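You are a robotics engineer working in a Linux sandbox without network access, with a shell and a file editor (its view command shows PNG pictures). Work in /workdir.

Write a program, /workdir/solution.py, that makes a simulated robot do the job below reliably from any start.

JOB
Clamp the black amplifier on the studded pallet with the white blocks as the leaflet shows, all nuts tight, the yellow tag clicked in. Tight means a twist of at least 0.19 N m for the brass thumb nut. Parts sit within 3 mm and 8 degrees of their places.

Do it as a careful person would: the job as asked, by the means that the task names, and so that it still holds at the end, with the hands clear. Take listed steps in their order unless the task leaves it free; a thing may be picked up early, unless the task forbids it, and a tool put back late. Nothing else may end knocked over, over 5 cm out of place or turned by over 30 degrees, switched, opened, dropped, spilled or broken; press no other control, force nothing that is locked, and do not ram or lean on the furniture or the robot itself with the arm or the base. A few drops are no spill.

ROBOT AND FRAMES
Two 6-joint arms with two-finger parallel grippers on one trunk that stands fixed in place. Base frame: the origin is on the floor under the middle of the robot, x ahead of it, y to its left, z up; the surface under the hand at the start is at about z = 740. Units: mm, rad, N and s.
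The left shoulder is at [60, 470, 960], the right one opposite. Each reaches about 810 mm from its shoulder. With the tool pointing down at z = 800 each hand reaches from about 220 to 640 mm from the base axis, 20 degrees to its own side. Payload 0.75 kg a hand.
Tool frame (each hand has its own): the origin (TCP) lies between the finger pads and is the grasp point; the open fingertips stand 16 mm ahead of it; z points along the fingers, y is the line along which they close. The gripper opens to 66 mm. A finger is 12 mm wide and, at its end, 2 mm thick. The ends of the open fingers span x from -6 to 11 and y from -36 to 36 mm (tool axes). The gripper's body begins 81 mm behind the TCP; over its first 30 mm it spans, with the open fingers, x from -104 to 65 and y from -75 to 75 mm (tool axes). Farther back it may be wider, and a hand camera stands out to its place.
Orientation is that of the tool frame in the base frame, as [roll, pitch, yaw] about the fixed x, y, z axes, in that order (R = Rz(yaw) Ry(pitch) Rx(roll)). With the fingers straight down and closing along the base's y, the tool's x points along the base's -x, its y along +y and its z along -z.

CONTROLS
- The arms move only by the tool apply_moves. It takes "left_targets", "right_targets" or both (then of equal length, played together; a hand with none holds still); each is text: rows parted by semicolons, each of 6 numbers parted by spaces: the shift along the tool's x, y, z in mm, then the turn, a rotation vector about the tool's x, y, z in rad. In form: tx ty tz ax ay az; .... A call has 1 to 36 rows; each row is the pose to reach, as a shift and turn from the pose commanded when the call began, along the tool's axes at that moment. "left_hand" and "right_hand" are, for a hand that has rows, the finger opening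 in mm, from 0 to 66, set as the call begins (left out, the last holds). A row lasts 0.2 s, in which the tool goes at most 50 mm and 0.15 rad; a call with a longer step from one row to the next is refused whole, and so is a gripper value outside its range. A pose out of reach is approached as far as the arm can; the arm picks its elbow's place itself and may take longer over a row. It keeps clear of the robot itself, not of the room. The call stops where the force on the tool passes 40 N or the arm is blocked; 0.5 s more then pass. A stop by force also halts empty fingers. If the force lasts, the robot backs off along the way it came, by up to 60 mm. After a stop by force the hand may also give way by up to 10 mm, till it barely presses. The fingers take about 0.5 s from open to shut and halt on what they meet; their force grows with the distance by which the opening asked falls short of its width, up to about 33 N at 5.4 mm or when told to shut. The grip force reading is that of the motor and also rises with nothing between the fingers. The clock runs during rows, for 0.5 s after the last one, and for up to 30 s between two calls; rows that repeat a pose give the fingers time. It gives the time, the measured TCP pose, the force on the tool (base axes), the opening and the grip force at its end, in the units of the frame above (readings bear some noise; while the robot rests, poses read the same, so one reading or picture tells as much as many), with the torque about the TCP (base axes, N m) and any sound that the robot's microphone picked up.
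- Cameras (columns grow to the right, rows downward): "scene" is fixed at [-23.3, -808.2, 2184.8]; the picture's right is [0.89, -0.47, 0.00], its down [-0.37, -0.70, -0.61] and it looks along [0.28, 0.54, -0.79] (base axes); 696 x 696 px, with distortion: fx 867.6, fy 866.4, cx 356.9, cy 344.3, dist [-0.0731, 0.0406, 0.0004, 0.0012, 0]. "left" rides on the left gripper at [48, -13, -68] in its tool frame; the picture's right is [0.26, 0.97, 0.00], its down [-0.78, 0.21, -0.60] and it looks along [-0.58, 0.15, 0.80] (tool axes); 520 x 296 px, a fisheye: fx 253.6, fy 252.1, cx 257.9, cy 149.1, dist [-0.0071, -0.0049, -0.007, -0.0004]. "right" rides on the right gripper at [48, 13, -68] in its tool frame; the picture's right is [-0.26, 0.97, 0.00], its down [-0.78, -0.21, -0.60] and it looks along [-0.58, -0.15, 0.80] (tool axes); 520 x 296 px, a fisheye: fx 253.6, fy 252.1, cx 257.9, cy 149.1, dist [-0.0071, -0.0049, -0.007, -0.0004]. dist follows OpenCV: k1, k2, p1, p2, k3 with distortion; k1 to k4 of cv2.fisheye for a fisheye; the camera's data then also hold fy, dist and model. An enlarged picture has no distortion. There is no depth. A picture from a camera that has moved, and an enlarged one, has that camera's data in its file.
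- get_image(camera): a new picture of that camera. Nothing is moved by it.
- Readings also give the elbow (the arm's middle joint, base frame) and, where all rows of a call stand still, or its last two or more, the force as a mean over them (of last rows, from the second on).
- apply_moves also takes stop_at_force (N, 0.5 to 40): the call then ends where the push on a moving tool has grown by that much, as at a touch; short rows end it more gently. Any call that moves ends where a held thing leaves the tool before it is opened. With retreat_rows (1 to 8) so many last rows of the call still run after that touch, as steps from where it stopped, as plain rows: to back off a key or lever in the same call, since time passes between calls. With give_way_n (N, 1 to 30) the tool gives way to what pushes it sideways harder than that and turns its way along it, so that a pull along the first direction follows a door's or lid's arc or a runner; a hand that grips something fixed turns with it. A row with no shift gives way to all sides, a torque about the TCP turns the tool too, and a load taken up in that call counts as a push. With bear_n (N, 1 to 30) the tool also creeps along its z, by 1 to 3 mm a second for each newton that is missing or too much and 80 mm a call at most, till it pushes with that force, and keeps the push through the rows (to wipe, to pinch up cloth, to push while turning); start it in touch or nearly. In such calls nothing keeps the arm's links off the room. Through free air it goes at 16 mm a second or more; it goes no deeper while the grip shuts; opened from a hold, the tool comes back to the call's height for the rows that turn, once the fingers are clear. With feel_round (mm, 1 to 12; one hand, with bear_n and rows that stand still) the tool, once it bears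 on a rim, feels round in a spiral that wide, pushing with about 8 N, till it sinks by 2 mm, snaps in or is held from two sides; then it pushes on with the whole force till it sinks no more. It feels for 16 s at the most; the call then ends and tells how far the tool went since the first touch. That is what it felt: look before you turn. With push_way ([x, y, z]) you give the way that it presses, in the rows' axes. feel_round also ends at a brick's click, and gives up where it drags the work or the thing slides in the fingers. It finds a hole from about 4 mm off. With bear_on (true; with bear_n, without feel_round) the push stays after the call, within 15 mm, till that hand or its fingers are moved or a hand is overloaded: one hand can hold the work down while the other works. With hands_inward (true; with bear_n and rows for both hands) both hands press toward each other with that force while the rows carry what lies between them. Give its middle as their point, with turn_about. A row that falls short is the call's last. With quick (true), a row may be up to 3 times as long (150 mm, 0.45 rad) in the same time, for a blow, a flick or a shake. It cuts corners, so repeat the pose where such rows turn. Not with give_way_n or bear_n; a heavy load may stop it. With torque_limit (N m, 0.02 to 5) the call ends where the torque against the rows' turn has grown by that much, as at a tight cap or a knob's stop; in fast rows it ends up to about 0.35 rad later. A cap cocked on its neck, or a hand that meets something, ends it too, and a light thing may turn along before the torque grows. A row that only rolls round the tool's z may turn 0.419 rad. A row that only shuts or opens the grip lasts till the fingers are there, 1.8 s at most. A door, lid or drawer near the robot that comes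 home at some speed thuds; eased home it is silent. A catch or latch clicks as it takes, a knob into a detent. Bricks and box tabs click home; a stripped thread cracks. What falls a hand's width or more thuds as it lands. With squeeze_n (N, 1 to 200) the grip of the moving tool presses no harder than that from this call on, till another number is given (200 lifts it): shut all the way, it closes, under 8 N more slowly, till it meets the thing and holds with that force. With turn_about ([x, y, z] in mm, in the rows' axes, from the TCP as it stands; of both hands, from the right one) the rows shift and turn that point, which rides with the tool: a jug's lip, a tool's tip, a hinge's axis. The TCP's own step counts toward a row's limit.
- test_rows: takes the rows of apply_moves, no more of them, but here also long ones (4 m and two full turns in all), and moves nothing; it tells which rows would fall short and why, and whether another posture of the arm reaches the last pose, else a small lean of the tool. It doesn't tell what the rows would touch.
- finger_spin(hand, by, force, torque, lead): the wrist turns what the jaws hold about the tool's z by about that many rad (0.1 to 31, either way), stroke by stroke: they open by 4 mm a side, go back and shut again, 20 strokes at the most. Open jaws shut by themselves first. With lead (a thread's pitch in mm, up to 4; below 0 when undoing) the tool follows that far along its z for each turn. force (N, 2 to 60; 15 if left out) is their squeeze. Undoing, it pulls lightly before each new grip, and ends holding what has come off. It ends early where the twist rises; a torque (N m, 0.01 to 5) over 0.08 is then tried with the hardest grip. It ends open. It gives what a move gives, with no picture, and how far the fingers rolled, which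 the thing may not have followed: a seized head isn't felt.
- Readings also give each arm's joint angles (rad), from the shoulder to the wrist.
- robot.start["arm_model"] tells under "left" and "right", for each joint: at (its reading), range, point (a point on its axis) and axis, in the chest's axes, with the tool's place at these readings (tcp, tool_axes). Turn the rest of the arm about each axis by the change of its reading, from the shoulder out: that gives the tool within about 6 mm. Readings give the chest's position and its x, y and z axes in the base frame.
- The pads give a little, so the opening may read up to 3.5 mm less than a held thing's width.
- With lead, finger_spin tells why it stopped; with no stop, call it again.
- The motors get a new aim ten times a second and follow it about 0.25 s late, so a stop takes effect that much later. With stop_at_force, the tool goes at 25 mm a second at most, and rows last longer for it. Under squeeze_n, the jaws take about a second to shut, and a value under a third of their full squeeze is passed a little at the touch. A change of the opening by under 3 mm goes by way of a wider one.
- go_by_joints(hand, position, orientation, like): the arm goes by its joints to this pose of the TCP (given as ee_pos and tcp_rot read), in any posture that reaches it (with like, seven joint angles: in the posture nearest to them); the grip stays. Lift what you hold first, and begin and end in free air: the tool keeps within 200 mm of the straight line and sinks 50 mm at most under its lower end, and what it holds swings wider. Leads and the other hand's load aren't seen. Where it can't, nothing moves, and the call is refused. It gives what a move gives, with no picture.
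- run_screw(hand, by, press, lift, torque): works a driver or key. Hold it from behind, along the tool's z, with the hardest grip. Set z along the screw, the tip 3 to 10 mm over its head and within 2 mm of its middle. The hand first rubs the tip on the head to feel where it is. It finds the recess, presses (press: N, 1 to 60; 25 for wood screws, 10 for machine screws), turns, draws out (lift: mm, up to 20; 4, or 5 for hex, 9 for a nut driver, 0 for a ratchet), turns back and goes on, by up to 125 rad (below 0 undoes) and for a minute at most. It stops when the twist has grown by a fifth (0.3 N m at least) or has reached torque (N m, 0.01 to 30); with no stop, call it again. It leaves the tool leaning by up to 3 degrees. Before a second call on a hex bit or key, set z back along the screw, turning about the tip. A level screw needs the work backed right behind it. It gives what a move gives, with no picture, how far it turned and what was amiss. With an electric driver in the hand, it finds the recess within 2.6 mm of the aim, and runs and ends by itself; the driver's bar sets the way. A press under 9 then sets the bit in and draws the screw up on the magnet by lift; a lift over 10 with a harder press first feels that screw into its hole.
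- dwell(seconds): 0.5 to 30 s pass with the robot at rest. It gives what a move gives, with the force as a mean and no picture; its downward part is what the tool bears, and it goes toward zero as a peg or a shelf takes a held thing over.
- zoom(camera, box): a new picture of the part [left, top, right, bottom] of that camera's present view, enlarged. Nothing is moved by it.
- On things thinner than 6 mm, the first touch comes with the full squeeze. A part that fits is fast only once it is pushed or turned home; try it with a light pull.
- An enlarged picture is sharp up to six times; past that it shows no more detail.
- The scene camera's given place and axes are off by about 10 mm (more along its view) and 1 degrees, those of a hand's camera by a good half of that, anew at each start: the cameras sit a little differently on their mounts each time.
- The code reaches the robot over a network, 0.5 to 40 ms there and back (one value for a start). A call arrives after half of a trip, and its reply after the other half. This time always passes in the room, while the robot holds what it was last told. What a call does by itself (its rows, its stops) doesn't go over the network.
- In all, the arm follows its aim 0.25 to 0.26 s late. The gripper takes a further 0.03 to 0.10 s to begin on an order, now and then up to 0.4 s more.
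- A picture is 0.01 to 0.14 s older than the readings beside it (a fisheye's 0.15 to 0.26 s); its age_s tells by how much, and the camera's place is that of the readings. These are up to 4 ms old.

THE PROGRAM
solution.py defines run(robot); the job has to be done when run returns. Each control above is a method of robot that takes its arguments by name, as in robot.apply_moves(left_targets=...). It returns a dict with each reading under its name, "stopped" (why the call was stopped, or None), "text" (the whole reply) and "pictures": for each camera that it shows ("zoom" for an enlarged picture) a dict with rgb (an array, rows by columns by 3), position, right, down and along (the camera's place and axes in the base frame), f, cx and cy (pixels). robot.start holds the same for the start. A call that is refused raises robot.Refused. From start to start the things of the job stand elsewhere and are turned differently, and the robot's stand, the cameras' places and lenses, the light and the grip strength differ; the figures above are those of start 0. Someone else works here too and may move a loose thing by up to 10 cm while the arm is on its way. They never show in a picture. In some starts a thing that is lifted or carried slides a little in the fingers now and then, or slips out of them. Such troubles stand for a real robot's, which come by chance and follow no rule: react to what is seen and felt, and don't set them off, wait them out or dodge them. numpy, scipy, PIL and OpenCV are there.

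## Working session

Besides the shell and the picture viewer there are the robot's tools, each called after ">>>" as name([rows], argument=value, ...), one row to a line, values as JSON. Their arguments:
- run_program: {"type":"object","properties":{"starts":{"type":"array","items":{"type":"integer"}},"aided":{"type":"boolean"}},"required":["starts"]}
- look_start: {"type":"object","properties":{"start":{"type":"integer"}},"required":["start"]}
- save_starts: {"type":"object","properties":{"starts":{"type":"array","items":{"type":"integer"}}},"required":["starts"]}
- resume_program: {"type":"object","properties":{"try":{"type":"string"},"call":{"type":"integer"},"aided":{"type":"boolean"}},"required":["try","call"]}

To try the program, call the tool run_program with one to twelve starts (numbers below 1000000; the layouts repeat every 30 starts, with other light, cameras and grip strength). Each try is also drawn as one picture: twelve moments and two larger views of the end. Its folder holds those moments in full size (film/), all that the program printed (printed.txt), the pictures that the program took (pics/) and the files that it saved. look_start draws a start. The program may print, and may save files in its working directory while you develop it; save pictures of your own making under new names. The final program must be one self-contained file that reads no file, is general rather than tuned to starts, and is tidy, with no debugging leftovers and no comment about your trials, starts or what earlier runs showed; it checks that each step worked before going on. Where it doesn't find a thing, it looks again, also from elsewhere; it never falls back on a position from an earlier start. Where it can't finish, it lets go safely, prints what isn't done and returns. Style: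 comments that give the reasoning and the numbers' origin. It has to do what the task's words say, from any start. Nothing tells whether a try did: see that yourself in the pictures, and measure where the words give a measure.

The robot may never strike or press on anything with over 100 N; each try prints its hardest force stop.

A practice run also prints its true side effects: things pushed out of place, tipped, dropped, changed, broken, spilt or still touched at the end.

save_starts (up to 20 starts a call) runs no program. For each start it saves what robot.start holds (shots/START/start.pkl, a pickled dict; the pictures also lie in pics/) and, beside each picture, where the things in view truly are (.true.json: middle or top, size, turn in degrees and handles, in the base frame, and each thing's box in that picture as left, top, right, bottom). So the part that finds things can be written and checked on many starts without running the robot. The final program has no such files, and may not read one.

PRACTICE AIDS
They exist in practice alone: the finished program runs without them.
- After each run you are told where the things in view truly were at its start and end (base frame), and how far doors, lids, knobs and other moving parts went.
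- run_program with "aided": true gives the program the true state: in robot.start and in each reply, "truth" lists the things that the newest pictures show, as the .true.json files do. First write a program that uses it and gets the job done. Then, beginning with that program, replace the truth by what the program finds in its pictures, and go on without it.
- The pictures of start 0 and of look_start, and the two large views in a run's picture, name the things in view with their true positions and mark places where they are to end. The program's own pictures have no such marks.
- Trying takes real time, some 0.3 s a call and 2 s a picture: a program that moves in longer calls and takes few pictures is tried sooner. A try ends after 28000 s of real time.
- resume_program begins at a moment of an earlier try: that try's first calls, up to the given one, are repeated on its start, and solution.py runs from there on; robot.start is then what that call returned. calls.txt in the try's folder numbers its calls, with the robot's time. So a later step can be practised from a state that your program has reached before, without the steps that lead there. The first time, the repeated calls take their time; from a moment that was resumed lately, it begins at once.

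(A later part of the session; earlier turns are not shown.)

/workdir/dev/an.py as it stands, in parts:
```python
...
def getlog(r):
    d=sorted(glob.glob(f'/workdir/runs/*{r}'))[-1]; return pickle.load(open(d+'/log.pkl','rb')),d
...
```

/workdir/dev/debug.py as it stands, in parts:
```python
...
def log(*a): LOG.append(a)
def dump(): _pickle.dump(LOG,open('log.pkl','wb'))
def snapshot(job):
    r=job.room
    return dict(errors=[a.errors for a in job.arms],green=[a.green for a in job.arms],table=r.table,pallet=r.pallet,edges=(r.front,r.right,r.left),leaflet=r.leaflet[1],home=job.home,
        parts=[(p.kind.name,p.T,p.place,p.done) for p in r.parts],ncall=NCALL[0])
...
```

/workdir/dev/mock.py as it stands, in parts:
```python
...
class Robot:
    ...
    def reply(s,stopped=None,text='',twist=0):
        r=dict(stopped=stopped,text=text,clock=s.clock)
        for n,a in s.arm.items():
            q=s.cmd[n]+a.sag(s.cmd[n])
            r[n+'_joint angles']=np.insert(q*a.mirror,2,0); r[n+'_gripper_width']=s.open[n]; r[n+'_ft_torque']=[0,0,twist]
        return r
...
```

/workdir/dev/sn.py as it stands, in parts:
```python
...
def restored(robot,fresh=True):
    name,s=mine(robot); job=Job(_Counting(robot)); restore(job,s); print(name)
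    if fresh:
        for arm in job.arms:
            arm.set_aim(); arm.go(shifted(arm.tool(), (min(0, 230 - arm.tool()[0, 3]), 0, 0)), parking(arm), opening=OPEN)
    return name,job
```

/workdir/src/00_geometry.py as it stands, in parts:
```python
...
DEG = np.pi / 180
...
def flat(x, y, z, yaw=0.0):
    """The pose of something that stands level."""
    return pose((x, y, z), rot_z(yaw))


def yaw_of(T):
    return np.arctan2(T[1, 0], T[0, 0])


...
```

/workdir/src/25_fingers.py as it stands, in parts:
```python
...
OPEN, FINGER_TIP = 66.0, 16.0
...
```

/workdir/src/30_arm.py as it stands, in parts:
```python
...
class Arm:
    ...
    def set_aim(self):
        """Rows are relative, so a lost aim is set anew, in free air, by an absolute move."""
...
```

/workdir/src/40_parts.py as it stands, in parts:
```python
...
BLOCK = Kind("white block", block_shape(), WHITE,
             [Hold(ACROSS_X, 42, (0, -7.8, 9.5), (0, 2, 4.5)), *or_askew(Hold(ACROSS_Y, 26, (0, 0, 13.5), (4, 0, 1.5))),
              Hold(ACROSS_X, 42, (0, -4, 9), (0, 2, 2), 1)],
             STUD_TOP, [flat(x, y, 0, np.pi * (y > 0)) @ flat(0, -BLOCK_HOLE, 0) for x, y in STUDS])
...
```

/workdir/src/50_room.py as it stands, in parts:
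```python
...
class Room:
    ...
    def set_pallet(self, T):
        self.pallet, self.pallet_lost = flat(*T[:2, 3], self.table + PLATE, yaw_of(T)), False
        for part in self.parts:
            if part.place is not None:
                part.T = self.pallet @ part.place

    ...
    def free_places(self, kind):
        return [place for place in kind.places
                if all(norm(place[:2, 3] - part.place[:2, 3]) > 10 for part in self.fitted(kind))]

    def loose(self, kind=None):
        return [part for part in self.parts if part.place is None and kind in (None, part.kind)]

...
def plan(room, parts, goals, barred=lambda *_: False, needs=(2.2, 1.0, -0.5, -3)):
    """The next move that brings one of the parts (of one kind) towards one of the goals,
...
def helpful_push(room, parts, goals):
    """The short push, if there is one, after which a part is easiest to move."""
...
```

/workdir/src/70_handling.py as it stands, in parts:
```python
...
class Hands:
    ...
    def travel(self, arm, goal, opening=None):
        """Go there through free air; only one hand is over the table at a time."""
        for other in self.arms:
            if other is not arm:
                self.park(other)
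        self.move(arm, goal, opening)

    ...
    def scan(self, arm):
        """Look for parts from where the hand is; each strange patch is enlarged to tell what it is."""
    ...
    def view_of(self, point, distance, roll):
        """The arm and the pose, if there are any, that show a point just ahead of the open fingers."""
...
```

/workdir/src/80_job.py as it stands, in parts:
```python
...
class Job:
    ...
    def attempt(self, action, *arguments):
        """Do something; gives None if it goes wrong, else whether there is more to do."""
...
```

View /workdir/dev/a.png

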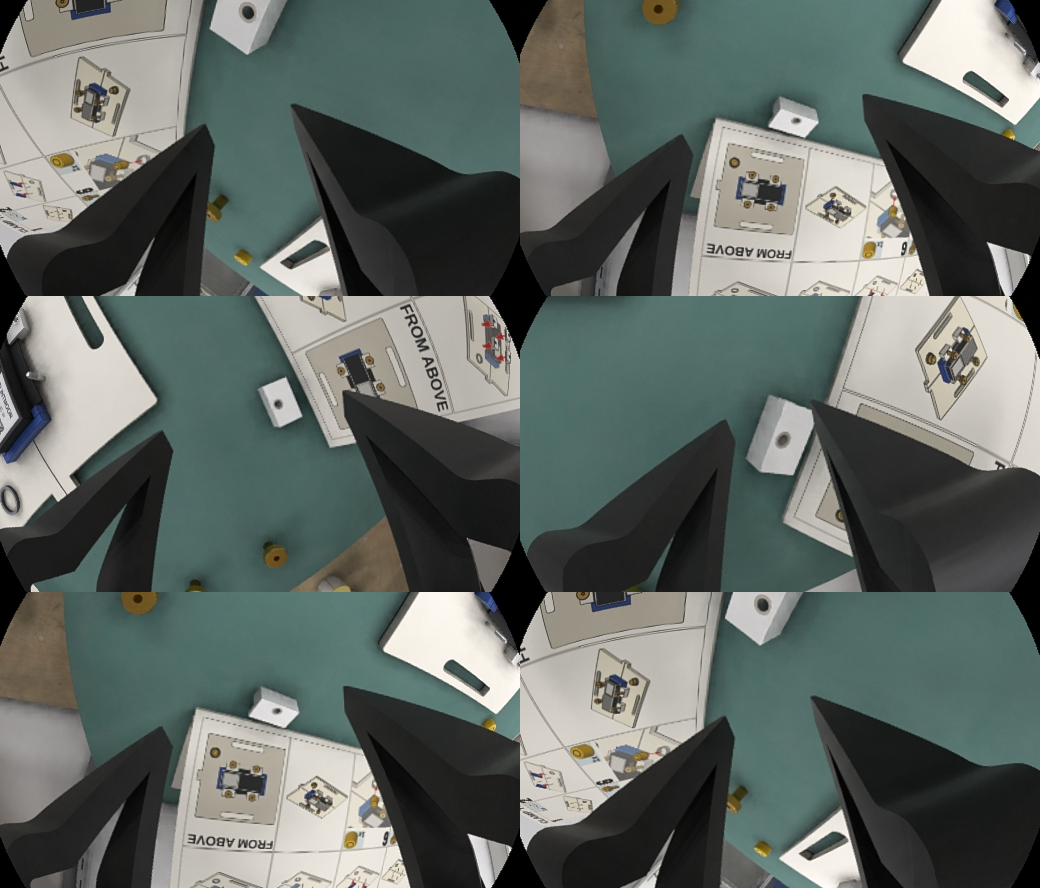

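```bash
cd /workdir/dev; cat resume.py mksn.py exp_drag.py build.sh main.py; cat debug.py; sed -n 345,400p ../runs/031_start215/calls.txt | tr '\n' ';'
```

```text
def restore(job, s):
    room=job.room
    for a,e,g in zip(job.arms,s['errors'],s['green']): a.errors,a.green=np.array(e),np.array(g)
    room.table=s['table']; room.set_table(*s['edges']); room.set_leaflet(np.eye(4)); room.leaflet=(room.leaflet[0],np.array(s['leaflet']))
    room.parts=[]
    for p in s['parts']:
        part=Part([k for k in STEPS if k.name.endswith(p[0])][0],np.array(p[1]),None if p[2] is None else np.array(p[2]))
        if part.kind in (NUT,TAG): part.done=part.seated=p[3]
        room.parts.append(part)
    room.set_pallet(np.array(s['pallet'])); job.home=np.array(s['home'])
from an import *
def lit(x):
    if isinstance(x,np.ndarray): return np.round(x,6).tolist()
    if isinstance(x,(list,tuple)): return [lit(y) for y in x]
    if isinstance(x,dict): return {k:lit(v) for k,v in x.items()}
    if isinstance(x,np.generic): return x.item()
    return x
out={}
for a in sys.argv[1:]:
    r,_,n=a.partition(':'); L,d=getlog(r)
    s=[l for l in L if l[0]=='step'][int(n or 0)][3]
    p=[l for l in L if l[0]=='look'][0][5]
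    out[r]=lit(s)
    out[r]['key']=lit(list([l for l in L if l[0]=='play'][0][5]['right_ee_pos']))
print('SN=',out)
print('''def mine(robot):
    p=robot.start["pictures"]["left"]
    return min(SN.items(),key=lambda kv: norm(np.array(kv[1]["key"])-robot.start["right_ee_pos"]))
def restored(robot,fresh=True):
    name,s=mine(robot); job=Job(_Counting(robot)); restore(job,s); print(name)
    if fresh:
        for arm in job.arms:
            arm.set_aim(); arm.go(shifted(arm.tool(), (min(0, 230 - arm.tool()[0, 3]), 0, 0)), parking(arm), opening=OPEN)
    return name,job
''')
def run(robot):
    try: experiment(robot)
    finally: dump()
def experiment(robot):
    name,job=restored(robot); room,hands=job.room,job.hands
    for _ in range(7):
        if job.reach(room.pallet)<=STEADY_REACH: break
        log("step",job.arms[0].reply["clock"],job.arms[1].reply["clock"],snapshot(job))
        job.move=None; before=room.pallet
        if job.attempt(job.step) is None: job.attempt(job.recover)
        print((room.pallet-before)[:2,3].round(1),(wrap(yaw_of(room.pallet)-yaw_of(job.home))/DEG).round(1),job.reach(room.pallet).round())
    for a in job.arms: hands.park(a)
#!/bin/bash
cd /workdir; cat src/*.py dev/debug.py "$@" > solution.py; python dev/names.py solution.py
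_run=run
def run(robot):
    try: _run(_Counting(robot))
    finally: dump()
import pickle as _pickle
LOG=[]
def log(*a): LOG.append(a)
def dump(): _pickle.dump(LOG,open('log.pkl','wb'))
def snapshot(job):
    r=job.room
    return dict(errors=[a.errors for a in job.arms],green=[a.green for a in job.arms],table=r.table,pallet=r.pallet,edges=(r.front,r.right,r.left),leaflet=r.leaflet[1],home=job.home,
        parts=[(p.kind.name,p.T,p.place,p.done) for p in r.parts],ncall=NCALL[0])
NCALL=[0]


class _Counting:
    def __init__(s,r): s._r=r
    def __getattr__(s,k):
        v=getattr(s._r,k)
        if k in('start','Refused'): return v
        def f(**kw):
            NCALL[0]+=1; return v(**kw)
        return f
345 752.1 s apply_moves;346 752.2 s get_image;347 775.8 s apply_moves;348 783.9 s apply_moves;349 786.7 s apply_moves;350 786.7 s get_image;351 788.5 s apply_moves;352 790.8 s apply_moves;353 792.0 s apply_moves;354 793.1 s apply_moves;355 795.4 s apply_moves;356 798.0 s apply_moves;357 804.4 s apply_moves;358 804.4 s get_image;359 812.2 s apply_moves;360 812.2 s get_image;361 812.4 s zoom;362 839.5 s apply_moves;363 839.5 s get_image;364 841.3 s apply_moves;365 843.5 s apply_moves;366 844.6 s apply_moves;367 845.8 s apply_moves;368 848.3 s apply_moves;369 850.9 s apply_moves;370 857.3 s apply_moves;371 857.3 s get_image;372 864.9 s apply_moves;373 864.9 s get_image;374 865.0 s zoom;375 895.0 s apply_moves;376 897.5 s apply_moves;377 897.6 s get_image;378 899.3 s apply_moves;379 901.7 s apply_moves;380 902.8 s apply_moves;381 903.9 s apply_moves;382 906.5 s apply_moves;383 909.0 s apply_moves;384 915.2 s apply_moves;385 915.2 s get_image;386 923.0 s apply_moves;387 923.1 s get_image;388 923.2 s zoom;389 952.3 s apply_moves;390 954.9 s apply_moves;391 954.9 s get_image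;392 956.7 s apply_moves;393 959.0 s apply_moves;394 960.2 s apply_moves;395 962.7 s apply_moves;396 965.3 s apply_moves;397 971.7 s apply_moves;398 971.7 s get_image;399 979.5 s apply_moves;400 979.5 s get_image;
```

```bash
cd /workdir/dev; cat mock.py; cat fuzz2.py; cat ../src/40_parts.py
```

```text
# the real Hands and Job code on a kinematic robot with perfect sight
from lay import *
import debug,traceback
FEET={10:(709,-9,1),11:(727,78,3),12:(652,-3,-1),13:(700,-99,0),16:(703,105,-6),22:(712,-69,6),9:(697,39,1),14:(709,-180,-5)}
G=globals()
class Robot:
    class Refused(Exception): pass
    def __init__(s,room,seed):
        s.room=room; s.clock=0; s.cmd={}; s.open={'left':66,'right':66}; s.width=0; s.turn=0; s.notes=[]; s.snap=False; s.worst=99; s.calls=0
        s.arm={a.name:a for a in room.arms}; rng=np.random.default_rng(seed)
        for a in room.arms:
            a.robot=s; a.errors[:6]=rng.normal(0,1.5*DEG,6); a.q=a.joints(parking(a)); a.aim=a.q-a.sag(a.q); s.cmd[a.name]=a.aim.copy(); a.opening=66
    def reply(s,stopped=None,text='',twist=0):
        r=dict(stopped=stopped,text=text,clock=s.clock)
        for n,a in s.arm.items():
            q=s.cmd[n]+a.sag(s.cmd[n])
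            r[n+'_joint angles']=np.insert(q*a.mirror,2,0); r[n+'_gripper_width']=s.open[n]; r[n+'_ft_torque']=[0,0,twist]
        return r
    def go_by_joints(s,hand,position,orientation,like):
        s.cmd[hand]=np.delete(like,2)*s.arm[hand].mirror; s.clock+=2; return s.reply()
    def apply_moves(s,**k):
        n='left' if 'left_targets' in k else 'right'; a=s.arm[n]; s.calls+=1
        rows=np.array([[float(v) for v in r.split()] for r in k[n+'_targets'].split(';')]); assert 1<=len(rows)<=36
        T0=forward(a.shoulder,s.cmd[n]); prev=np.eye(4); text=''; stopped=None; twist=0
        if n+'_hand' in k: s.open[n]=max(k[n+'_hand'],s.width) if k[n+'_hand']<1 else k[n+'_hand']
        for r in rows:
            M=motion(r); st=step_of(inv(prev)@M); prev=M
            only=norm(st[:5])<0.02
            if norm(st[:3])>50 or norm(st[3:])>(0.419 if only else 0.15): raise s.Refused(f'step {st}')
            q=inverse(a.shoulder,T0@M); before=s.cmd[n]
            if norm(forward(a.shoulder,q)-T0@M)>0.5: text='out of reach'; s.notes.append('OUT')
            if abs(q-before).max()>0.6: s.notes.append(f'JUMP{abs(q-before).argmax()}')
            s.cmd[n]=q; s.clock+=0.2
            if only and s.open[n]<25 and a.load is None and s.width>20:
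                s.turn+=q[5]-before[5]; twist=0.09+0.63*max(0,s.turn-6.9*2*np.pi)
                if 'torque_limit' in k and twist>0.17: stopped='torque'; s.turn=6.9*2*np.pi+0.05; break
            if s.free:
                hand=hand_balls(round(s.open[n])); T=a.tool(q+a.sag(q))
                g=s.room.arm_gap(a,T,hand)
                if g<-2.5: s.notes.append(f'gap{g:.0f}')
        s.clock+=0.6
        if s.snap: text='heard: snap'; s.snap=False
        return s.reply(stopped,text,twist)
    free=False
class F: pass
def fit_fake(picture,shape,T,*a):
    f=F(); f.T=T; f.good=f.sure=True; f.share=1; return f
import lib
lib.fit_in_room=fit_fake
def look(s,*a,**k): s.robot.clock+=1; return None
Arm.look=look
Hands.see_load=lambda s,arm,p:True
Hands.see_pallet=lambda s,p:s.room.pallet
Hands.see_parts=lambda s,arm,p:{x:x.T for x in s.room.loose()}
def search(s): raise SystemExit
Hands.search=search
_close=Hands.close_on
def close_on(s,arm,T,width,slant=0):
    arm.robot.width=width-0.5+0.6*slant; _close(s,arm,T,width,slant)
Hands.close_on=close_on
_tight=Hands.tighten
def tighten(s,nut):
    s.arms[0].robot.turn=0; _tight(s,nut); s.arms[0].robot.notes.append('T')
Hands.tighten=tighten
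_press=Arm.press
def press(s,force):
    s.robot.snap=s.load is None; return s.play([s.aim]*3)
Arm.press=press
_move=Hands.move
def move(s,arm,goal,opening):
    arm.robot.free=True
    try: _move(s,arm,goal,opening)
    finally: arm.robot.free=False
Hands.move=move
_pick=Hands.pick
def pick(s,m):
    s.arms[0].robot.notes.append(f"{'~' if m.slant else ''}{m.part.kind.name.split()[-1][0]}{m.arm.name[0].upper()}{180-tilt_of(m.part.T@m.grasp)/DEG:.0f}/{180-tilt_of(m.target@m.grasp)/DEG:.0f}{'' if m.is_last else '>'}"); return _pick(s,m)
Hands.pick=pick
_drag=Hands.drag
def drag(s,shift,yaw):
    _drag(s,shift,yaw); s.arms[0].robot.notes.append(f"D{shift[:2].round().astype(int).tolist()}{wrap(yaw_of(s.room.pallet)-yaw)/DEG:.0f}")
Hands.drag=drag
def job(s):
    room=layout(s)
    if s in FEET: room.set_leaflet(flat(*FEET[s][:2],740,FEET[s][2]*DEG))
    if room.leaflet is None:
        x=max(p.T[0,3] for p in room.parts if abs(p.T[1,3]-room.right-390)<230)+60; room.set_leaflet(flat(x,room.right+390,740))
    J=Job.__new__(Job); J.room=room; J.arms=room.arms; J.hands=Hands(room); J.home=room.pallet; J.failed=[]; J.move=None
    return J,Robot(room,s)
def go(J,R):
    tr=0
    for n in range(60):
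        debug.LOG.clear(); J.move=None
        try:
            if not J.step(): break
        except (Trouble,R.Refused) as t:
            R.notes.append(f"!!{t}"); tr+=1
            if tr>3: break
            J.recover()
        except SystemExit: R.notes.append('MISSING'); break
    for a in J.arms: J.hands.park(a)
if __name__=='__main__':
  for s in [int(a) for a in sys.argv[1:]] or range(30):
    J,R=job(s); t0=time.time()
    try: go(J,R)
    except Exception: R.notes.append("CRASH "+traceback.format_exc()[-300:])
    print(s,f'{time.time()-t0:.0f}s clock {R.clock:.0f}',' '.join(k for k,_ in itertools.groupby(R.notes)),J.left_to_do(),flush=True)
# someone moves a loose thing by up to 10 cm: does the planner still get it into its place?
from mock import *
import mock
def push(s,p):
    a=p.arm; s.travel(a,backed(p.start,55),30); a.robot.width=0; a.grip(0); a.go(p.start,step=8); a.go(shifted(p.start,p.shift),step=4)
    a.go(a.nearest(backed(shifted(p.start,.8*p.shift),50)),step=8)
    p.part.T=p.outcome; a.robot.notes.append(f'PUSH{norm(p.shift):.0f}')
Hands.push=push
Hands.tighten=lambda s,nut:setattr(nut,'done',True)
rng=np.random.default_rng(int(sys.argv[1])); t00=time.time(); n=bad=0
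while time.time()-t00<float(sys.argv[2]):
    s=int(rng.integers(30)); J,R=job(s); room=J.room
    kind=STEPS[rng.choice(5,p=[.4,.25,.15,.1,.1])]; p=room.loose(kind)[rng.integers(len(room.loose(kind)))]
    for _ in range(100):
        a=rng.uniform(0,7); T=shifted(p.T,rng.uniform(50,100)*np.array([np.cos(a),np.sin(a),0]))@flat(0,0,0,rng.normal(0,.3))
        pts=apply(lifted(T,1.5),kind.points); hi=np.pad(pts*(1,1,0)+(room.table+9)*UP,((0,0),(0,1)))
        if all(room.on_table(c) for c in pts[::5]) and room.gap(hi,p)>9.9 and min(a.radius(T[:3,3]) for a in room.arms)<700: break
    else: continue
    p.T=T; n+=1; t0=time.time(); tr=0
    try:
        for i in range(60):
            debug.LOG.clear(); J.move=None
            try:
                if not J.step(): break
            except (Trouble,R.Refused) as t:
                R.notes.append(f"!!{t}"); tr+=1
                if tr>3: break
                J.recover()
            if p.place is not None: break
    except SystemExit: R.notes.append('MISSING')
    except Exception: R.notes.append("CRASH "+traceback.format_exc()[-300:])
    ok=p.place is not None; bad+=not ok
    if not ok or any(x[:3] in('PUS','!!n','gap','OUT','JUM') for x in R.notes):
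        pickle.dump((s,kind.name,T),open(f'/tmp/fz_{sys.argv[1]}_{n}.pkl','wb'))
        print(n,s,kind.name,T[:3,3].round(),round(yaw_of(T)/DEG),'r',[round(a.radius(T[:3,3])) for a in room.arms],'ok' if ok else 'FAIL',' '.join(k for k,_ in itertools.groupby(R.notes)),f'{time.time()-t0:.0f}s',flush=True)
print('total',n,bad)
# ---------------------------------------------------------------------------
# The kinds of parts: how each may be held, and where it belongs.
# ---------------------------------------------------------------------------

GREEN, WHITE, BLACK, BLUE, GOLD, GREY = range(1, 7)     # the classes of a pixel's colour
ACROSS_X, ACROSS_Y = rot_z(np.pi / 2), np.eye(3)
TURNS = np.array([flat(0, 0, 0, a) for a in np.arange(24) * np.pi / 12])


def stances(shape, is_round):
    """The poses in which a shape lies still on a level ground, the upright one first:
    on those faces of its hull that have its centre of mass well above them."""
    ring = [(np.cos(a), np.sin(a)) for a in np.arange(0.5, 24) * np.pi / 12]
    rims = [(x + r * c, y + r * s, z) for x, y, r, *ends in shape.cylinders for c, s in ring for z in ends]
    corners = np.array([corner for box in shape.boxes for corner in itertools.product(*box.T)] + rims)
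    inside = np.random.default_rng(0).uniform(corners.min(0), corners.max(0), (20000, 3))
    centre = inside[shape.distance(inside) < 0].mean(0)
    faces = np.unique(ConvexHull(corners).equations.round(3) + 0.0, axis=0)
    found = [np.eye(4)]
    for *down, offset in faces:
        foot = centre - (centre @ down + offset) * np.array(down)
        if (faces[:, :3] @ foot + faces[:, 3]).max() < 0.05 and not any(
                abs(T[2, 2] + down[2]) < 0.1 if is_round else T[2, :3] @ down < -0.99 for T in found):
            R = Rotation.align_vectors([-UP], [down])[0].as_matrix()
            found.append(pose((0, 0, -offset) - (R @ centre) * (1, 1, 0), R))
    return found


# A way to hold a part: the closing axis, the width there, the middle of the faces that are
# held, how far past that the fingertips go along the part's x, y and z, what the planner is
# charged for a second-best hold, and by how many degrees the jaws are set askew.
Hold = collections.namedtuple("Hold", "way width middle depth toll skew", defaults=(0, 0))


def or_askew(hold):
    """A part that no square grasp reaches is taken askew, if only to bring it to a better place."""
    return [hold] + [hold._replace(toll=1.5 + abs(skew) / 20, skew=skew) for skew in (-28, -14, 14, 28)]


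class Kind:
    """Each hold gives grasps (tool poses in the part's frame) all round its closing axis.

    entry is how far above its seat the part first meets the pin, stud or wall that
    guides it, places are its seats in the pallet's frame, and view is the angle from
    its z (degrees) under which the hand's camera measures it best.
    """

    def __init__(self, name, shape, colour, holds, entry=0.0, places=(), view=35, is_round=False):
        self.name, self.shape, self.colour = name, shape, colour
        self.entry, self.places, self.is_round = entry, places, is_round
        self.spins = TURNS if is_round else TURNS[:1]       # turns that make no difference
        rows = []
        for hold, pitch, flip in itertools.product(holds, np.arange(48) * np.pi / 24, (0, np.pi)):
            R = rot_z(hold.skew * DEG) @ hold.way @ rot_y(pitch) @ rot_z(flip)
            grasp = pose(hold.middle + hold.depth * R[:, 2], R) @ pose((-PAD, 0, -FINGER_TIP))
            # Held askew by the edges of the 10 mm pads, the part is wider by this much.
            slant = (hold.width + 10 * np.sin(abs(hold.skew) * DEG)) / np.cos(hold.skew * DEG) - hold.width
            hand = moved_balls(grasp, hand_balls(round(hold.width + slant + 10)))
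            if (shape.distance(hand[:, :3]) - hand[:, 3]).min() > 1:
                rows.append((grasp, hold.width, slant, hold.toll))
        self.grasps, self.widths, self.slants, self.tolls = map(np.array, zip(*rows))
        # The camera looks at the fingertips from 35 degrees beside the tool's z.
        self.blindness = (np.arccos(self.grasps[:, 2, :3] @ rot_y(-35 * DEG) @ -UP) / DEG - view) ** 2 / 2000
        self.stances = stances(shape, is_round)
        self.points = shape.samples[::1 + len(shape.samples) // 150, :3]
        self.middle = (self.points.min(0) + self.points.max(0)) / 2
        self.radius = norm(self.points - self.middle, axis=1).max()


# The holds with a toll of 1 are for parts that have fallen over.
REST = Kind("blue rest", rest_shape(), BLUE,
            [*or_askew(Hold(ACROSS_X, 32, (0, 0, 6.3), (0, 4, 3.5))), Hold(ACROSS_X, 32, (0, 0, 5), (0, 2, 2), 1),
             *(Hold(ACROSS_Y, 8, (0, y, 14), (2, 0, 2), 0.3) for y in (32, -32))],      # by a cheek
            PIN_TOP, [flat(68, 0, 0), flat(-68, 0, 0, np.pi)])
AMPLIFIER = Kind("black amplifier", amplifier_shape(), BLACK, [Hold(ACROSS_Y, 54, (0, 0, 15), (4, 0, 7))],
                 10.0, [flat(0, 0, REST_SEAT)], view=20)
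BLOCK = Kind("white block", block_shape(), WHITE,
             [Hold(ACROSS_X, 42, (0, -7.8, 9.5), (0, 2, 4.5)), *or_askew(Hold(ACROSS_Y, 26, (0, 0, 13.5), (4, 0, 1.5))),
              Hold(ACROSS_X, 42, (0, -4, 9), (0, 2, 2), 1)],
             STUD_TOP, [flat(x, y, 0, np.pi * (y > 0)) @ flat(0, -BLOCK_HOLE, 0) for x, y in STUDS])
# A nut slides onto its stud's plain end till it meets the thread, 7 mm above the block.
NUT = Kind("thumb nut", nut_shape(), GOLD,
           [Hold(ACROSS_Y, 24.5, (0, 0, 24), (2.5, 0, 4)), Hold(ACROSS_Y, 12, (0, 0, 9), (2, 0, 2), 1)],
           7.5, [flat(x, y, STUD_TOP - 7.5) for x, y in STUDS], view=45, is_round=True)
TAG = Kind("yellow tag", tag_shape(), GOLD,
           [Hold(ACROSS_Y, 26, (0, 0, 11.5), (2.5, 0, 2.5)), Hold(ACROSS_Y, 26, (0, 0, 7.5), (2.5, 0, 2), 1)],
           RING_TOP, [flat(*RING, 0)], is_round=True)
STUD = Kind("stud", stud_shape(), GREY, [Hold(ACROSS_Y, 6, (0, 0, 25), (2, 0, 4))], is_round=True)
STEPS = [REST, AMPLIFIER, BLOCK, NUT, TAG]              # in the leaflet's order


class Part:
    """A loose part has a pose of its own; a fitted one has a place on the pallet."""

    def __init__(self, kind, T, place=None):
        self.kind, self.T, self.place = kind, T, place
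        self.done = kind not in (NUT, TAG)                  # these two have to be made fast as well
        self.seated = False                                 # a nut that has been run down to its block
        self.stops = []                                     # where it has been put down on its way

    def middle(self):
        return apply(self.T, self.kind.middle)
```

```bash
cd /workdir/dev; cat an.py | head -40; cat > /tmp/d.py <<'E'
from an import *
L,d=getlog('032_start215')
for i,l in enumerate([l for l in L if l[0]=='step']):
    s=l[3]; print(i,l[1:3],s['ncall'],[(p[0].split()[-1],p[1][:2,3].round().tolist(),p[2] is not None) for p in s['parts']] if i in(0,8,9,10) else '', s['pallet'][:2,3].round())
print(s['leaflet'].round(2))
E
PYTHONPATH=.:$PYTHONPATH python /tmp/d.py
```

```text
from lib import *
import sys
def getlog(r):
    d=sorted(glob.glob(f'/workdir/runs/*{r}'))[-1]; return pickle.load(open(d+'/log.pkl','rb')),d
def f1(v): return np.round(np.asarray(v,float),1).tolist()
def st6(v): return f1(np.asarray(v)/[1,1,1,DEG,DEG,DEG])
def report(r,frm=0,to=10**9,fits=True):
    L,d=getlog(r); nl=-1; step=-1; line=''
    for l in L:
        k=l[0]
        if k=='look': nl+=1
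        if k=='step': step+=1
        if not frm<=step<=to and k not in('cal',): continue
        if k=='cal': print('cal',f1(l[1][24:27]),round(l[2]),l[3])
        elif k=='step': line+=f"\n#{step} t={max(l[1],l[2]):.0f} call {l[3]['ncall']} parts {len(l[3]['parts'])} "
        elif k=='move': line+=f"{l[1]} {l[2]} {f1(l[3][:2,3])}->{f1(l[5][:2,3])} lean {180-tilt_of(l[3]@l[4])/DEG:.0f} {'last' if l[6] else 'wait'} "
        elif k=='look' and fits: line+=f" [{nl}]"
        elif k=='fit' and fits: line+=f" {(l[1] or ['pal'])[0].split()[-1][:3]}{l[3]/max(l[4],1):.2f}"
        elif k=='route' and (l[2]<0 or l[3]>3): line+=f" route({l[2]:.0f},{l[3]})"
        elif k=='lower': line+=f"\n     {l[2]} h={l[3]:.1f} {st6(l[4])}"
        elif k=='fitted': line+=f"\n     fitted {st6(l[2])} {l[3]:.2f}"
        elif k=='stroke': line+=f"\n     stroke h={l[1]:.1f} {l[2]} M={l[3]} q={l[4]:.2f} w={l[5]} {str(l[6] or '')[:30]}"
        elif k=='wrench': line+=f" ({l[1]},{l[2]*1000:.0f},{l[3]:.3f})"
        elif k=='forget': line+=f" FORGET {l[1]}"
        elif k=='trouble': line+=f"\n  !! {l[1]}"
        elif k=='note': line+=" <"+" ".join(str(x) for x in l[1:])+">"
        elif k=='play':
            t=[x for x in l[5]['text'].split('\n') if not x.startswith(('left_','right_','chest','clock')) and 'joints allow' not in x]
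            if t and not (l[4].keys()&{'torque_limit'}): line+=' {'+' | '.join(t)[:200]+'}'
    print(line)
SHP={k.name:k.shape for k in STEPS}; SHP['amplifier']=AMPLIFIER.shape
def looks(r):
    L,d=getlog(r); out=[]; R=type('R',(),{'start':pickle.load(open('/workdir/shots/2/start.pkl','rb'))})
    for l in L:
        if l[0]=='look': out.append([l,[]])
        if l[0]=='fit': out[-1][1].append(l)
    def get(i):
        l,f=out[i]; A=Arm(R,l[1],[]); A.q,A.errors,A.opening=l[2:5]; p=Picture(l[5],A.tool()@A.eye(),l[6]); p.lens=p.is_fisheye or None; Fingers(A.opening).mask(p,A.eye()); p.arm=A; p.fits=f; p.truth=l[7]; return p
    return get
def over(p,scale=1.5,all=False):
0 (264.4, 259.6) 103 [('rest', [674.0, 391.0], False), ('amplifier', [502.0, 400.0], False), ('tag', [560.0, 283.0], False), ('nut', [630.0, 141.0], False), ('block', [465.0, -122.0], False), ('nut', [404.0, -246.0], False), ('nut', [460.0, -205.0], False), ('block', [290.0, -110.0], False), ('block', [585.0, -142.0], False), ('nut', [555.0, -215.0], False), ('block', [524.0, -128.0], False), ('rest', [309.0, 301.0], False)] [433.  94.]
1 (291.0, 259.6) 115  [404. 112.]
2 (329.1, 259.6) 138  [404. 112.]
3 (363.5, 259.6) 158  [404. 111.]
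4 (405.0, 259.6) 182  [404. 112.]
5 (410.4, 455.8) 208  [404. 112.]
6 (410.4, 490.1) 228  [404. 112.]
7 (540.4, 497.2) 250  [404. 112.]
8 (548.7, 583.0) 271 [('tag', [560.0, 283.0], False), ('nut', [630.0, 141.0], False), ('nut', [404.0, -246.0], False), ('nut', [460.0, -205.0], False), ('nut', [556.0, -215.0], False), ('block', [522.0, -129.0], False), ('rest', [401.0, 179.0], True), ('rest', [407.0, 44.0], True), ('amplifier', [404.0, 112.0], True), ('block', [362.0, 67.0], True), ('block', [358.0, 151.0], True), ('block', [349.0, -76.0], False)] [404. 112.]
9 (642.0, 591.1) 296 [('tag', [560.0, 283.0], False), ('nut', [630.0, 141.0], False), ('nut', [404.0, -246.0], False), ('nut', [460.0, -205.0], False), ('nut', [556.0, -215.0], False), ('block', [522.0, -129.0], False), ('rest', [401.0, 179.0], True), ('rest', [408.0, 44.0], True), ('amplifier', [404.0, 111.0], True), ('block', [363.0, 67.0], True), ('block', [359.0, 151.0], True), ('block', [446.0, 156.0], True)] [404. 111.]
10 (648.4, 687.8) 318 [('tag', [560.0, 283.0], False), ('nut', [630.0, 141.0], False), ('nut', [404.0, -246.0], False), ('nut', [461.0, -205.0], False), ('nut', [556.0, -215.0], False), ('rest', [401.0, 179.0], True), ('rest', [408.0, 44.0], True), ('amplifier', [404.0, 111.0], True), ('block', [363.0, 67.0], True), ('block', [359.0, 151.0], True), ('block', [446.0, 156.0], True), ('block', [539.0, -306.0], False), ('block', [289.0, -74.0], False)] [404. 111.]
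11 (733.1, 693.2) 343  [404. 112.]
12 (738.9, 780.1) 370  [404. 112.]
13 (934.8, 786.0) 459  [401. 115.]
14 (972.1, 786.0) 484  [401. 116.]
15 (1125.6, 786.0) 571  [398. 119.]
16 (1131.1, 1165.2) 594  [398. 119.]
17 (1203.7, 1170.6) 616  [398. 120.]
18 (1344.5, 1170.6) 693  [397. 119.]
19 (1351.0, 1391.4) 718  [397. 119.]
20 (1434.2, 1399.0) 742  [398. 120.]
21 (1579.2, 1399.0) 824  [395. 122.]
22 (1629.1, 1399.0) 857  [395. 123.]
23 (1629.1, 1399.0) 857  [395. 123.]
24 (1651.1, 1399.0) 871  [425.  96.]
[[  0.82   0.07   0.57 688.  ]
 [ -0.06   1.    -0.04  54.  ]
 [ -0.57   0.     0.82 739.92]
 [  0.     0.     0.     1.  ]]
```

```bash
cd /workdir/dev; python mksn.py 032_start215:9 > sn.py; cat > exp_push.py <<'E'
def run(robot):
    try: experiment(robot)
    finally: dump()
def experiment(robot):
    name,job=restored(robot,False); room,hands=job.room,job.hands
    room.parts=[p for p in room.parts if not (p.kind is BLOCK and p.place is None)]
    room.set_pallet(flat(402,106,0,yaw_of(room.pallet)))
    room.lost_at=np.array([650,-80,750.])
    for a in job.arms: a.set_aim()
    for _ in range(7):
        log("step",job.arms[0].reply["clock"],job.arms[1].reply["clock"],snapshot(job))
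        job.move=None
        if job.attempt(job.step) is None: job.attempt(job.recover)
        print([p.T[:3,3].round().tolist() for p in room.loose(BLOCK)])
        if not room.free_places(BLOCK): break
E
./build.sh dev/resume.py dev/sn.py dev/exp_push.py
```

```text
(no output)
```

>>> resume_program(try="031_start215", call=345, aided=true)

```text
start 215: the program crashed; ended at 772 s after 0 calls; force stops 1, the hardest at 40 N; side effects: none; picture: runs/033_start215/film.png
truly, at the start (base frame, mm): studded pallet middle [432.0, 91.0, 762.0], turned -88.0 degrees; blue rest middle [669.0, 397.0, 749.0], turned 45.0 degrees; blue rest middle [305.0, 304.0, 749.0], turned -17.0 degrees; black amplifier middle [497.0, 405.0, 754.0], turned -152.0 degrees; white clamp block middle [584.0, -137.0, 749.0], turned -94.0 degrees; white clamp block middle [524.0, -125.0, 749.0], turned 86.0 degrees; white clamp block middle [291.0, -108.0, 749.0], turned 110.0 degrees; white clamp block middle [465.0, -118.0, 749.0], turned 145.0 degrees; brass thumb nut middle [407.0, -243.0, 754.0], turned 148.0 degrees; brass thumb nut middle [463.0, -201.0, 754.0], turned 16.0 degrees; brass thumb nut middle [626.0, 147.0, 754.0], turned 72.0 degrees; brass thumb nut middle [558.0, -210.0, 754.0], turned -139.0 degrees; yellow code tag middle [557.0, 288.0, 748.0], turned 167.0 degrees
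truly, at the end (base frame, mm): studded pallet middle [414.0, 91.0, 762.0], turned -90.0 degrees; blue rest middle [414.0, 30.0, 761.0], turned -90.0 degrees; blue rest middle [423.0, 189.0, 761.0], turned 75.0 degrees; black amplifier middle [414.0, 100.0, 775.0], turned -90.0 degrees; white clamp block middle [646.0, -79.0, 749.0], turned -95.0 degrees; white clamp block middle [319.0, -69.0, 749.0], turned 29.0 degrees; white clamp block middle [323.0, 40.0, 765.0], turned -32.0 degrees; white clamp block middle [370.0, 140.0, 761.0], turned -91.0 degrees; brass thumb nut middle [407.0, -243.0, 754.0], turned 148.0 degrees; brass thumb nut middle [463.0, -201.0, 754.0], turned 16.0 degrees; brass thumb nut middle [626.0, 147.0, 754.0], turned 72.0 degrees; brass thumb nut middle [558.0, -210.0, 754.0], turned -139.0 degrees; yellow code tag middle [557.0, 288.0, 748.0], turned 167.0 degrees; leaflet middle [783.0, 54.0, 873.0], turned -94.0 degrees; box of nitrile gloves middle [671.0, -470.0, 1064.0], turned -90.0 degrees
Traceback (most recent call last):
  File "solution.py", line 2343, in run
    try: experiment(robot)
         ~~~~~~~~~~^^^^^^^
  File "solution.py", line 2346, in experiment
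    name,job=restored(robot,False); room,hands=job.room,job.hands
             ~~~~~~~~^^^^^^^^^^^^^
  File "solution.py", line 2336, in restored
    name,s=mine(robot); job=Job(_Counting(robot)); restore(job,s); print(name)
           ~~~~^^^^^^^
  File "solution.py", line 2333, in mine
    p=robot.start["pictures"]["left"]
      ~~~~~~~~~~~~~~~~~~~~~~~^^^^^^^^
KeyError: 'left'
```

```bash
cd /workdir/dev; sed -i '/p=robot.start\["pictures"\]\["left"\]/d' mksn.py; python mksn.py 032_start215:9 > sn.py; cat > exp_push.py <<'E'
def run(robot):
    try: experiment(robot)
    finally: dump()
def experiment(robot):
    name,job=restored(robot,False); room,hands=job.room,job.hands
    room.parts=[p for p in room.parts if not (p.kind is BLOCK and p.place is None)]
    room.set_pallet(flat(414,91,0,-90*DEG))
    for a in job.arms: a.set_aim()
    for _ in range(3):
        log("step",job.arms[0].reply["clock"],job.arms[1].reply["clock"],snapshot(job))
        for roll in (0,2.4):
            for arm,T in hands.view_of((650,-80,room.table),170,roll):
                if not room.loose(BLOCK): hands.travel(arm,T,OPEN); hands.scan(arm)
        parts=[p for p in room.loose(BLOCK) if p.T[0,3]>600]
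        print([(p.T[:3,3].round().tolist(),yaw_of(p.T)/DEG) for p in parts])
        goals=[room.pallet@p for p in room.free_places(BLOCK)]
        move=plan(room,parts,goals); print('plan',move and (move.cost,move.need))
        if move: break
        push=helpful_push(room,parts,goals); print(push.shift.round(),push.start.round(2))
        log("push",push.start,push.shift,parts[0].T)
        hands.push(push)
E
./build.sh dev/resume.py dev/sn.py dev/exp_push.py
```

```text
(no output)
```

>>> resume_program(try="031_start215", call=345, aided=true)

```text
start 215: the program crashed; ended at 787 s after 6 calls; force stops 0; side effects: none; picture: runs/034_start215/film.png
truly, at the start (base frame, mm): studded pallet middle [432.0, 91.0, 762.0], turned -88.0 degrees; blue rest middle [669.0, 397.0, 749.0], turned 45.0 degrees; blue rest middle [305.0, 304.0, 749.0], turned -17.0 degrees; black amplifier middle [497.0, 405.0, 754.0], turned -152.0 degrees; white clamp block middle [584.0, -137.0, 749.0], turned -94.0 degrees; white clamp block middle [524.0, -125.0, 749.0], turned 86.0 degrees; white clamp block middle [291.0, -108.0, 749.0], turned 110.0 degrees; white clamp block middle [465.0, -118.0, 749.0], turned 145.0 degrees; brass thumb nut middle [407.0, -243.0, 754.0], turned 148.0 degrees; brass thumb nut middle [463.0, -201.0, 754.0], turned 16.0 degrees; brass thumb nut middle [626.0, 147.0, 754.0], turned 72.0 degrees; brass thumb nut middle [558.0, -210.0, 754.0], turned -139.0 degrees; yellow code tag middle [557.0, 288.0, 748.0], turned 167.0 degrees
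truly, at the end (base frame, mm): studded pallet middle [414.0, 91.0, 762.0], turned -90.0 degrees; blue rest middle [414.0, 30.0, 761.0], turned -90.0 degrees; blue rest middle [423.0, 189.0, 761.0], turned 75.0 degrees; black amplifier middle [414.0, 100.0, 775.0], turned -90.0 degrees; white clamp block middle [646.0, -79.0, 749.0], turned -95.0 degrees; white clamp block middle [319.0, -69.0, 749.0], turned 29.0 degrees; white clamp block middle [323.0, 40.0, 765.0], turned -32.0 degrees; white clamp block middle [370.0, 140.0, 761.0], turned -91.0 degrees; brass thumb nut middle [407.0, -243.0, 754.0], turned 148.0 degrees; brass thumb nut middle [463.0, -201.0, 754.0], turned 16.0 degrees; brass thumb nut middle [626.0, 147.0, 754.0], turned 72.0 degrees; brass thumb nut middle [558.0, -210.0, 754.0], turned -139.0 degrees; yellow code tag middle [557.0, 288.0, 748.0], turned 167.0 degrees; leaflet middle [783.0, 54.0, 873.0], turned -94.0 degrees; box of nitrile gloves middle [671.0, -470.0, 1064.0], turned -90.0 degrees
032_start215
[([645.0, -84.0, 740.0], np.float64(-95.56613221248341))]
plan None
Traceback (most recent call last):
  File "solution.py", line 2342, in run
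    try: experiment(robot)
         ~~~~~~~~~~^^^^^^^
  File "solution.py", line 2359, in experiment
    push=helpful_push(room,parts,goals); print(push.shift.round(),push.start.round(2))
                                               ^^^^^^^^^^
AttributeError: 'NoneType' object has no attribute 'shift'
```

```bash
cd /workdir/dev; cat room_of.py lay.py; sed -n 1,60p ../src/25_fingers.py; grep -n "def block_shape" -A14 ../src/10_shapes.py; grep -n "GRIPPER" -B2 -A12 ../src/10_shapes.py | head -60
```

```text
from an import *
exec(open('resume.py').read())
def room_of(r,step=0):
    L,d=getlog(r); s=[l for l in L if l[0]=='step'][step][3]
    R=type('R',(),{'start':pickle.load(open('/workdir/shots/2/start.pkl','rb'))}); J=Job(R); restore(J,s); return J
from scn import *
from debug import log
import builtins
EDGES={0:(198,-290),1:(198,-390),2:(198,-390),3:(198,-490),4:(248,-490),5:(248,-290),6:(248,-340),7:(248,-390),8:(248,-390),9:(248,-290),10:(248,-340),11:(298,-390),12:(198,-390),13:(248,-390),14:(248,-490),15:(248,-440),16:(248,-340),17:(248,-440),18:(198,-290),19:(198,-440),20:(248,-390),21:(198,-290),22:(248,-340),23:(248,-440),24:(198,-390),25:(248,-440),26:(198,-390),27:(198,-490),28:(198,-390),29:(198,-290)}
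KINDS={'rest':REST,'amplifier':AMPLIFIER,'block':BLOCK,'nut':NUT,'tag':TAG}
def tpose(t):
    T=flat(t['centre'][0],t['centre'][1],t['foot_top_z'][0],t['yaw']*DEG)
    return T@flat(-7,0,12) if 'pallet' in t['name'] else T
def layout(s):
    d,tr=load(s); R=type('R',(),{'start':d}); S=[]; room=Room([Arm(R,'left',S),Arm(R,'right',S)])
    f,r=EDGES[s]; room.set_table(f,r,r+780); seen={}
    for k in tr:
        for t in tr[k]: seen[(t['name'],*t['centre'])]=t
    for t in seen.values():
        if 'pallet' in t['name']: room.set_pallet(tpose(t))
        if 'leaflet' in t['name']: room.set_leaflet(flat(*t['centre'][:2],740,t['yaw']*DEG+np.pi/2)@flat(-96,0,0))
        for k in KINDS:
            if k in t['name']: room.parts.append(Part(KINDS[k],tpose(t)))
    return room
if __name__=='__main__':
    for s in range(30):
        room=layout(s); print(s,len(room.parts),len(room.furniture),end='; ')
# ---------------------------------------------------------------------------
# The hand's shape.
# ---------------------------------------------------------------------------

OPEN, FINGER_TIP = 66.0, 16.0
PAD = 3.0               # the fingertips' middle, along the tool's x


class Fingers:
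    """Both fingers at an opening, in the tool's frame (measured in the hand's pictures).

    Each is a wedge: 9.8 mm wide and 2 mm thick at its tip, and growing from there.
    """

    def __init__(self, opening):
        self.inner = opening / 2 + 0.1

    def section(self, back):
        """Low and high x, inner and outer |y| at so many mm behind the tip."""
        return -1.9 - 0.355 * back, 7.9 + 0.2 * back, self.inner + 0.1 * back, self.inner + 2.06 + 0.437 * back

    def edges(self, _eye):
        """Their outline as the hand's own camera sees it, in the form of Shape.edges."""
        rows = []
        for s in (1, -1):
            def corner(back, i, j):
                section = self.section(back)
                return np.array([section[i], s * section[j], FINGER_TIP - back])
            for a, b, inward in ((corner(0, 0, 2) + (1.5, 0, 0), corner(0, 1, 2) - (1.5, 0, 0), (0, 0, -1)),
                                 (corner(2, 0, 2), corner(45, 0, 2), (1, 0, 0)),
                                 (corner(2, 1, 3), corner(30, 1, 3), (0, -s, 0))):
                rows += [[*point, *(b - a) / norm(b - a), *inward, LIGHT, -1] for point in np.linspace(a, b, 14)]
        return np.array(rows)

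    def mask(self, picture, eye):
        """Strike the fingers and their knuckles from the picture's open part."""
        for s in (1, -1):
            for backs in zip(range(0, 70, 10), range(10, 80, 10)):
                corners = []
                for back in backs:
                    x0, x1, y0, y1 = self.section(back)
                    knuckle = np.clip(back - 30, 0, 14)
                    corners += [(x, s * y, FINGER_TIP + 0.5 - back) for x in np.linspace(x0 - 0.6, x1 + 0.6, 3)
                                for y in np.linspace(y0 - 0.6, y1 + 0.6 + 1.6 * knuckle, 4)]
                points = apply(inv(eye), corners)
                points[:, 2] = np.maximum(points[:, 2], 5)
                cv2.fillConvexPoly(picture.open, cv2.convexHull(picture.project(points).astype(np.int32)), 0)


def balls(low, high, radius=16.0):
    """Balls (x, y, z, radius) that fill a box and stand some mm out of it."""
    low, high = np.array(low) + 8, np.array(high) - 8
    lines = [np.linspace(a, b, int((b - a) / 20) + 2) for a, b in zip(low, high)]
    return [(*centre, radius) for centre in itertools.product(*lines)]


# The gripper behind its fingers, as seen in the scene camera: rail, motor, the
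# bracket on one side, the camera on the other, and the wrist.
GRIPPER = np.array(balls((-28, -77, -103), (25, 77, -68)) + balls((-45, -35, -135), (20, 35, -100))
                   + [(x, y, z, 18) for x, z in np.linspace((-45, -103), (-105, -135), 5) for y in (12, -12)]
186:def block_shape():
187-    shape = Shape([[(-21.1, -13.1, 0), (21.1, 1, BLOCK_TOP)], [(-21.1, -13.1, 12.8), (21.1, 13.1, BLOCK_TOP)]],
188-                  outline=(LIGHT, 0), pitch=1.5)
189-    for box in shape.boxes:
190-        shape.box_edges(box)
191-    for z, face in ((BLOCK_TOP, UP), (0, -UP)):
192-        shape.circle((0, BLOCK_HOLE, z), 3.15, face, mark=-1)           # the bore
193-        shape.circle((0, BLOCK_HOLE, z), 5.1, face, mark=2)             # its shiny sleeve
194-    return shape
195-
196-
197-def nut_shape():
198-    shape = Shape(cylinders=[(0, 0, 12, 19.35, NUT_TOP), (0, 0, 5.9, 0, 20)], outline=(YELLOW, 1), pitch=1.5)
199-    shape.circle((0, 0, NUT_TOP), 12)
200-    shape.circle((0, 0, 19.35), 12, face=-UP)
```

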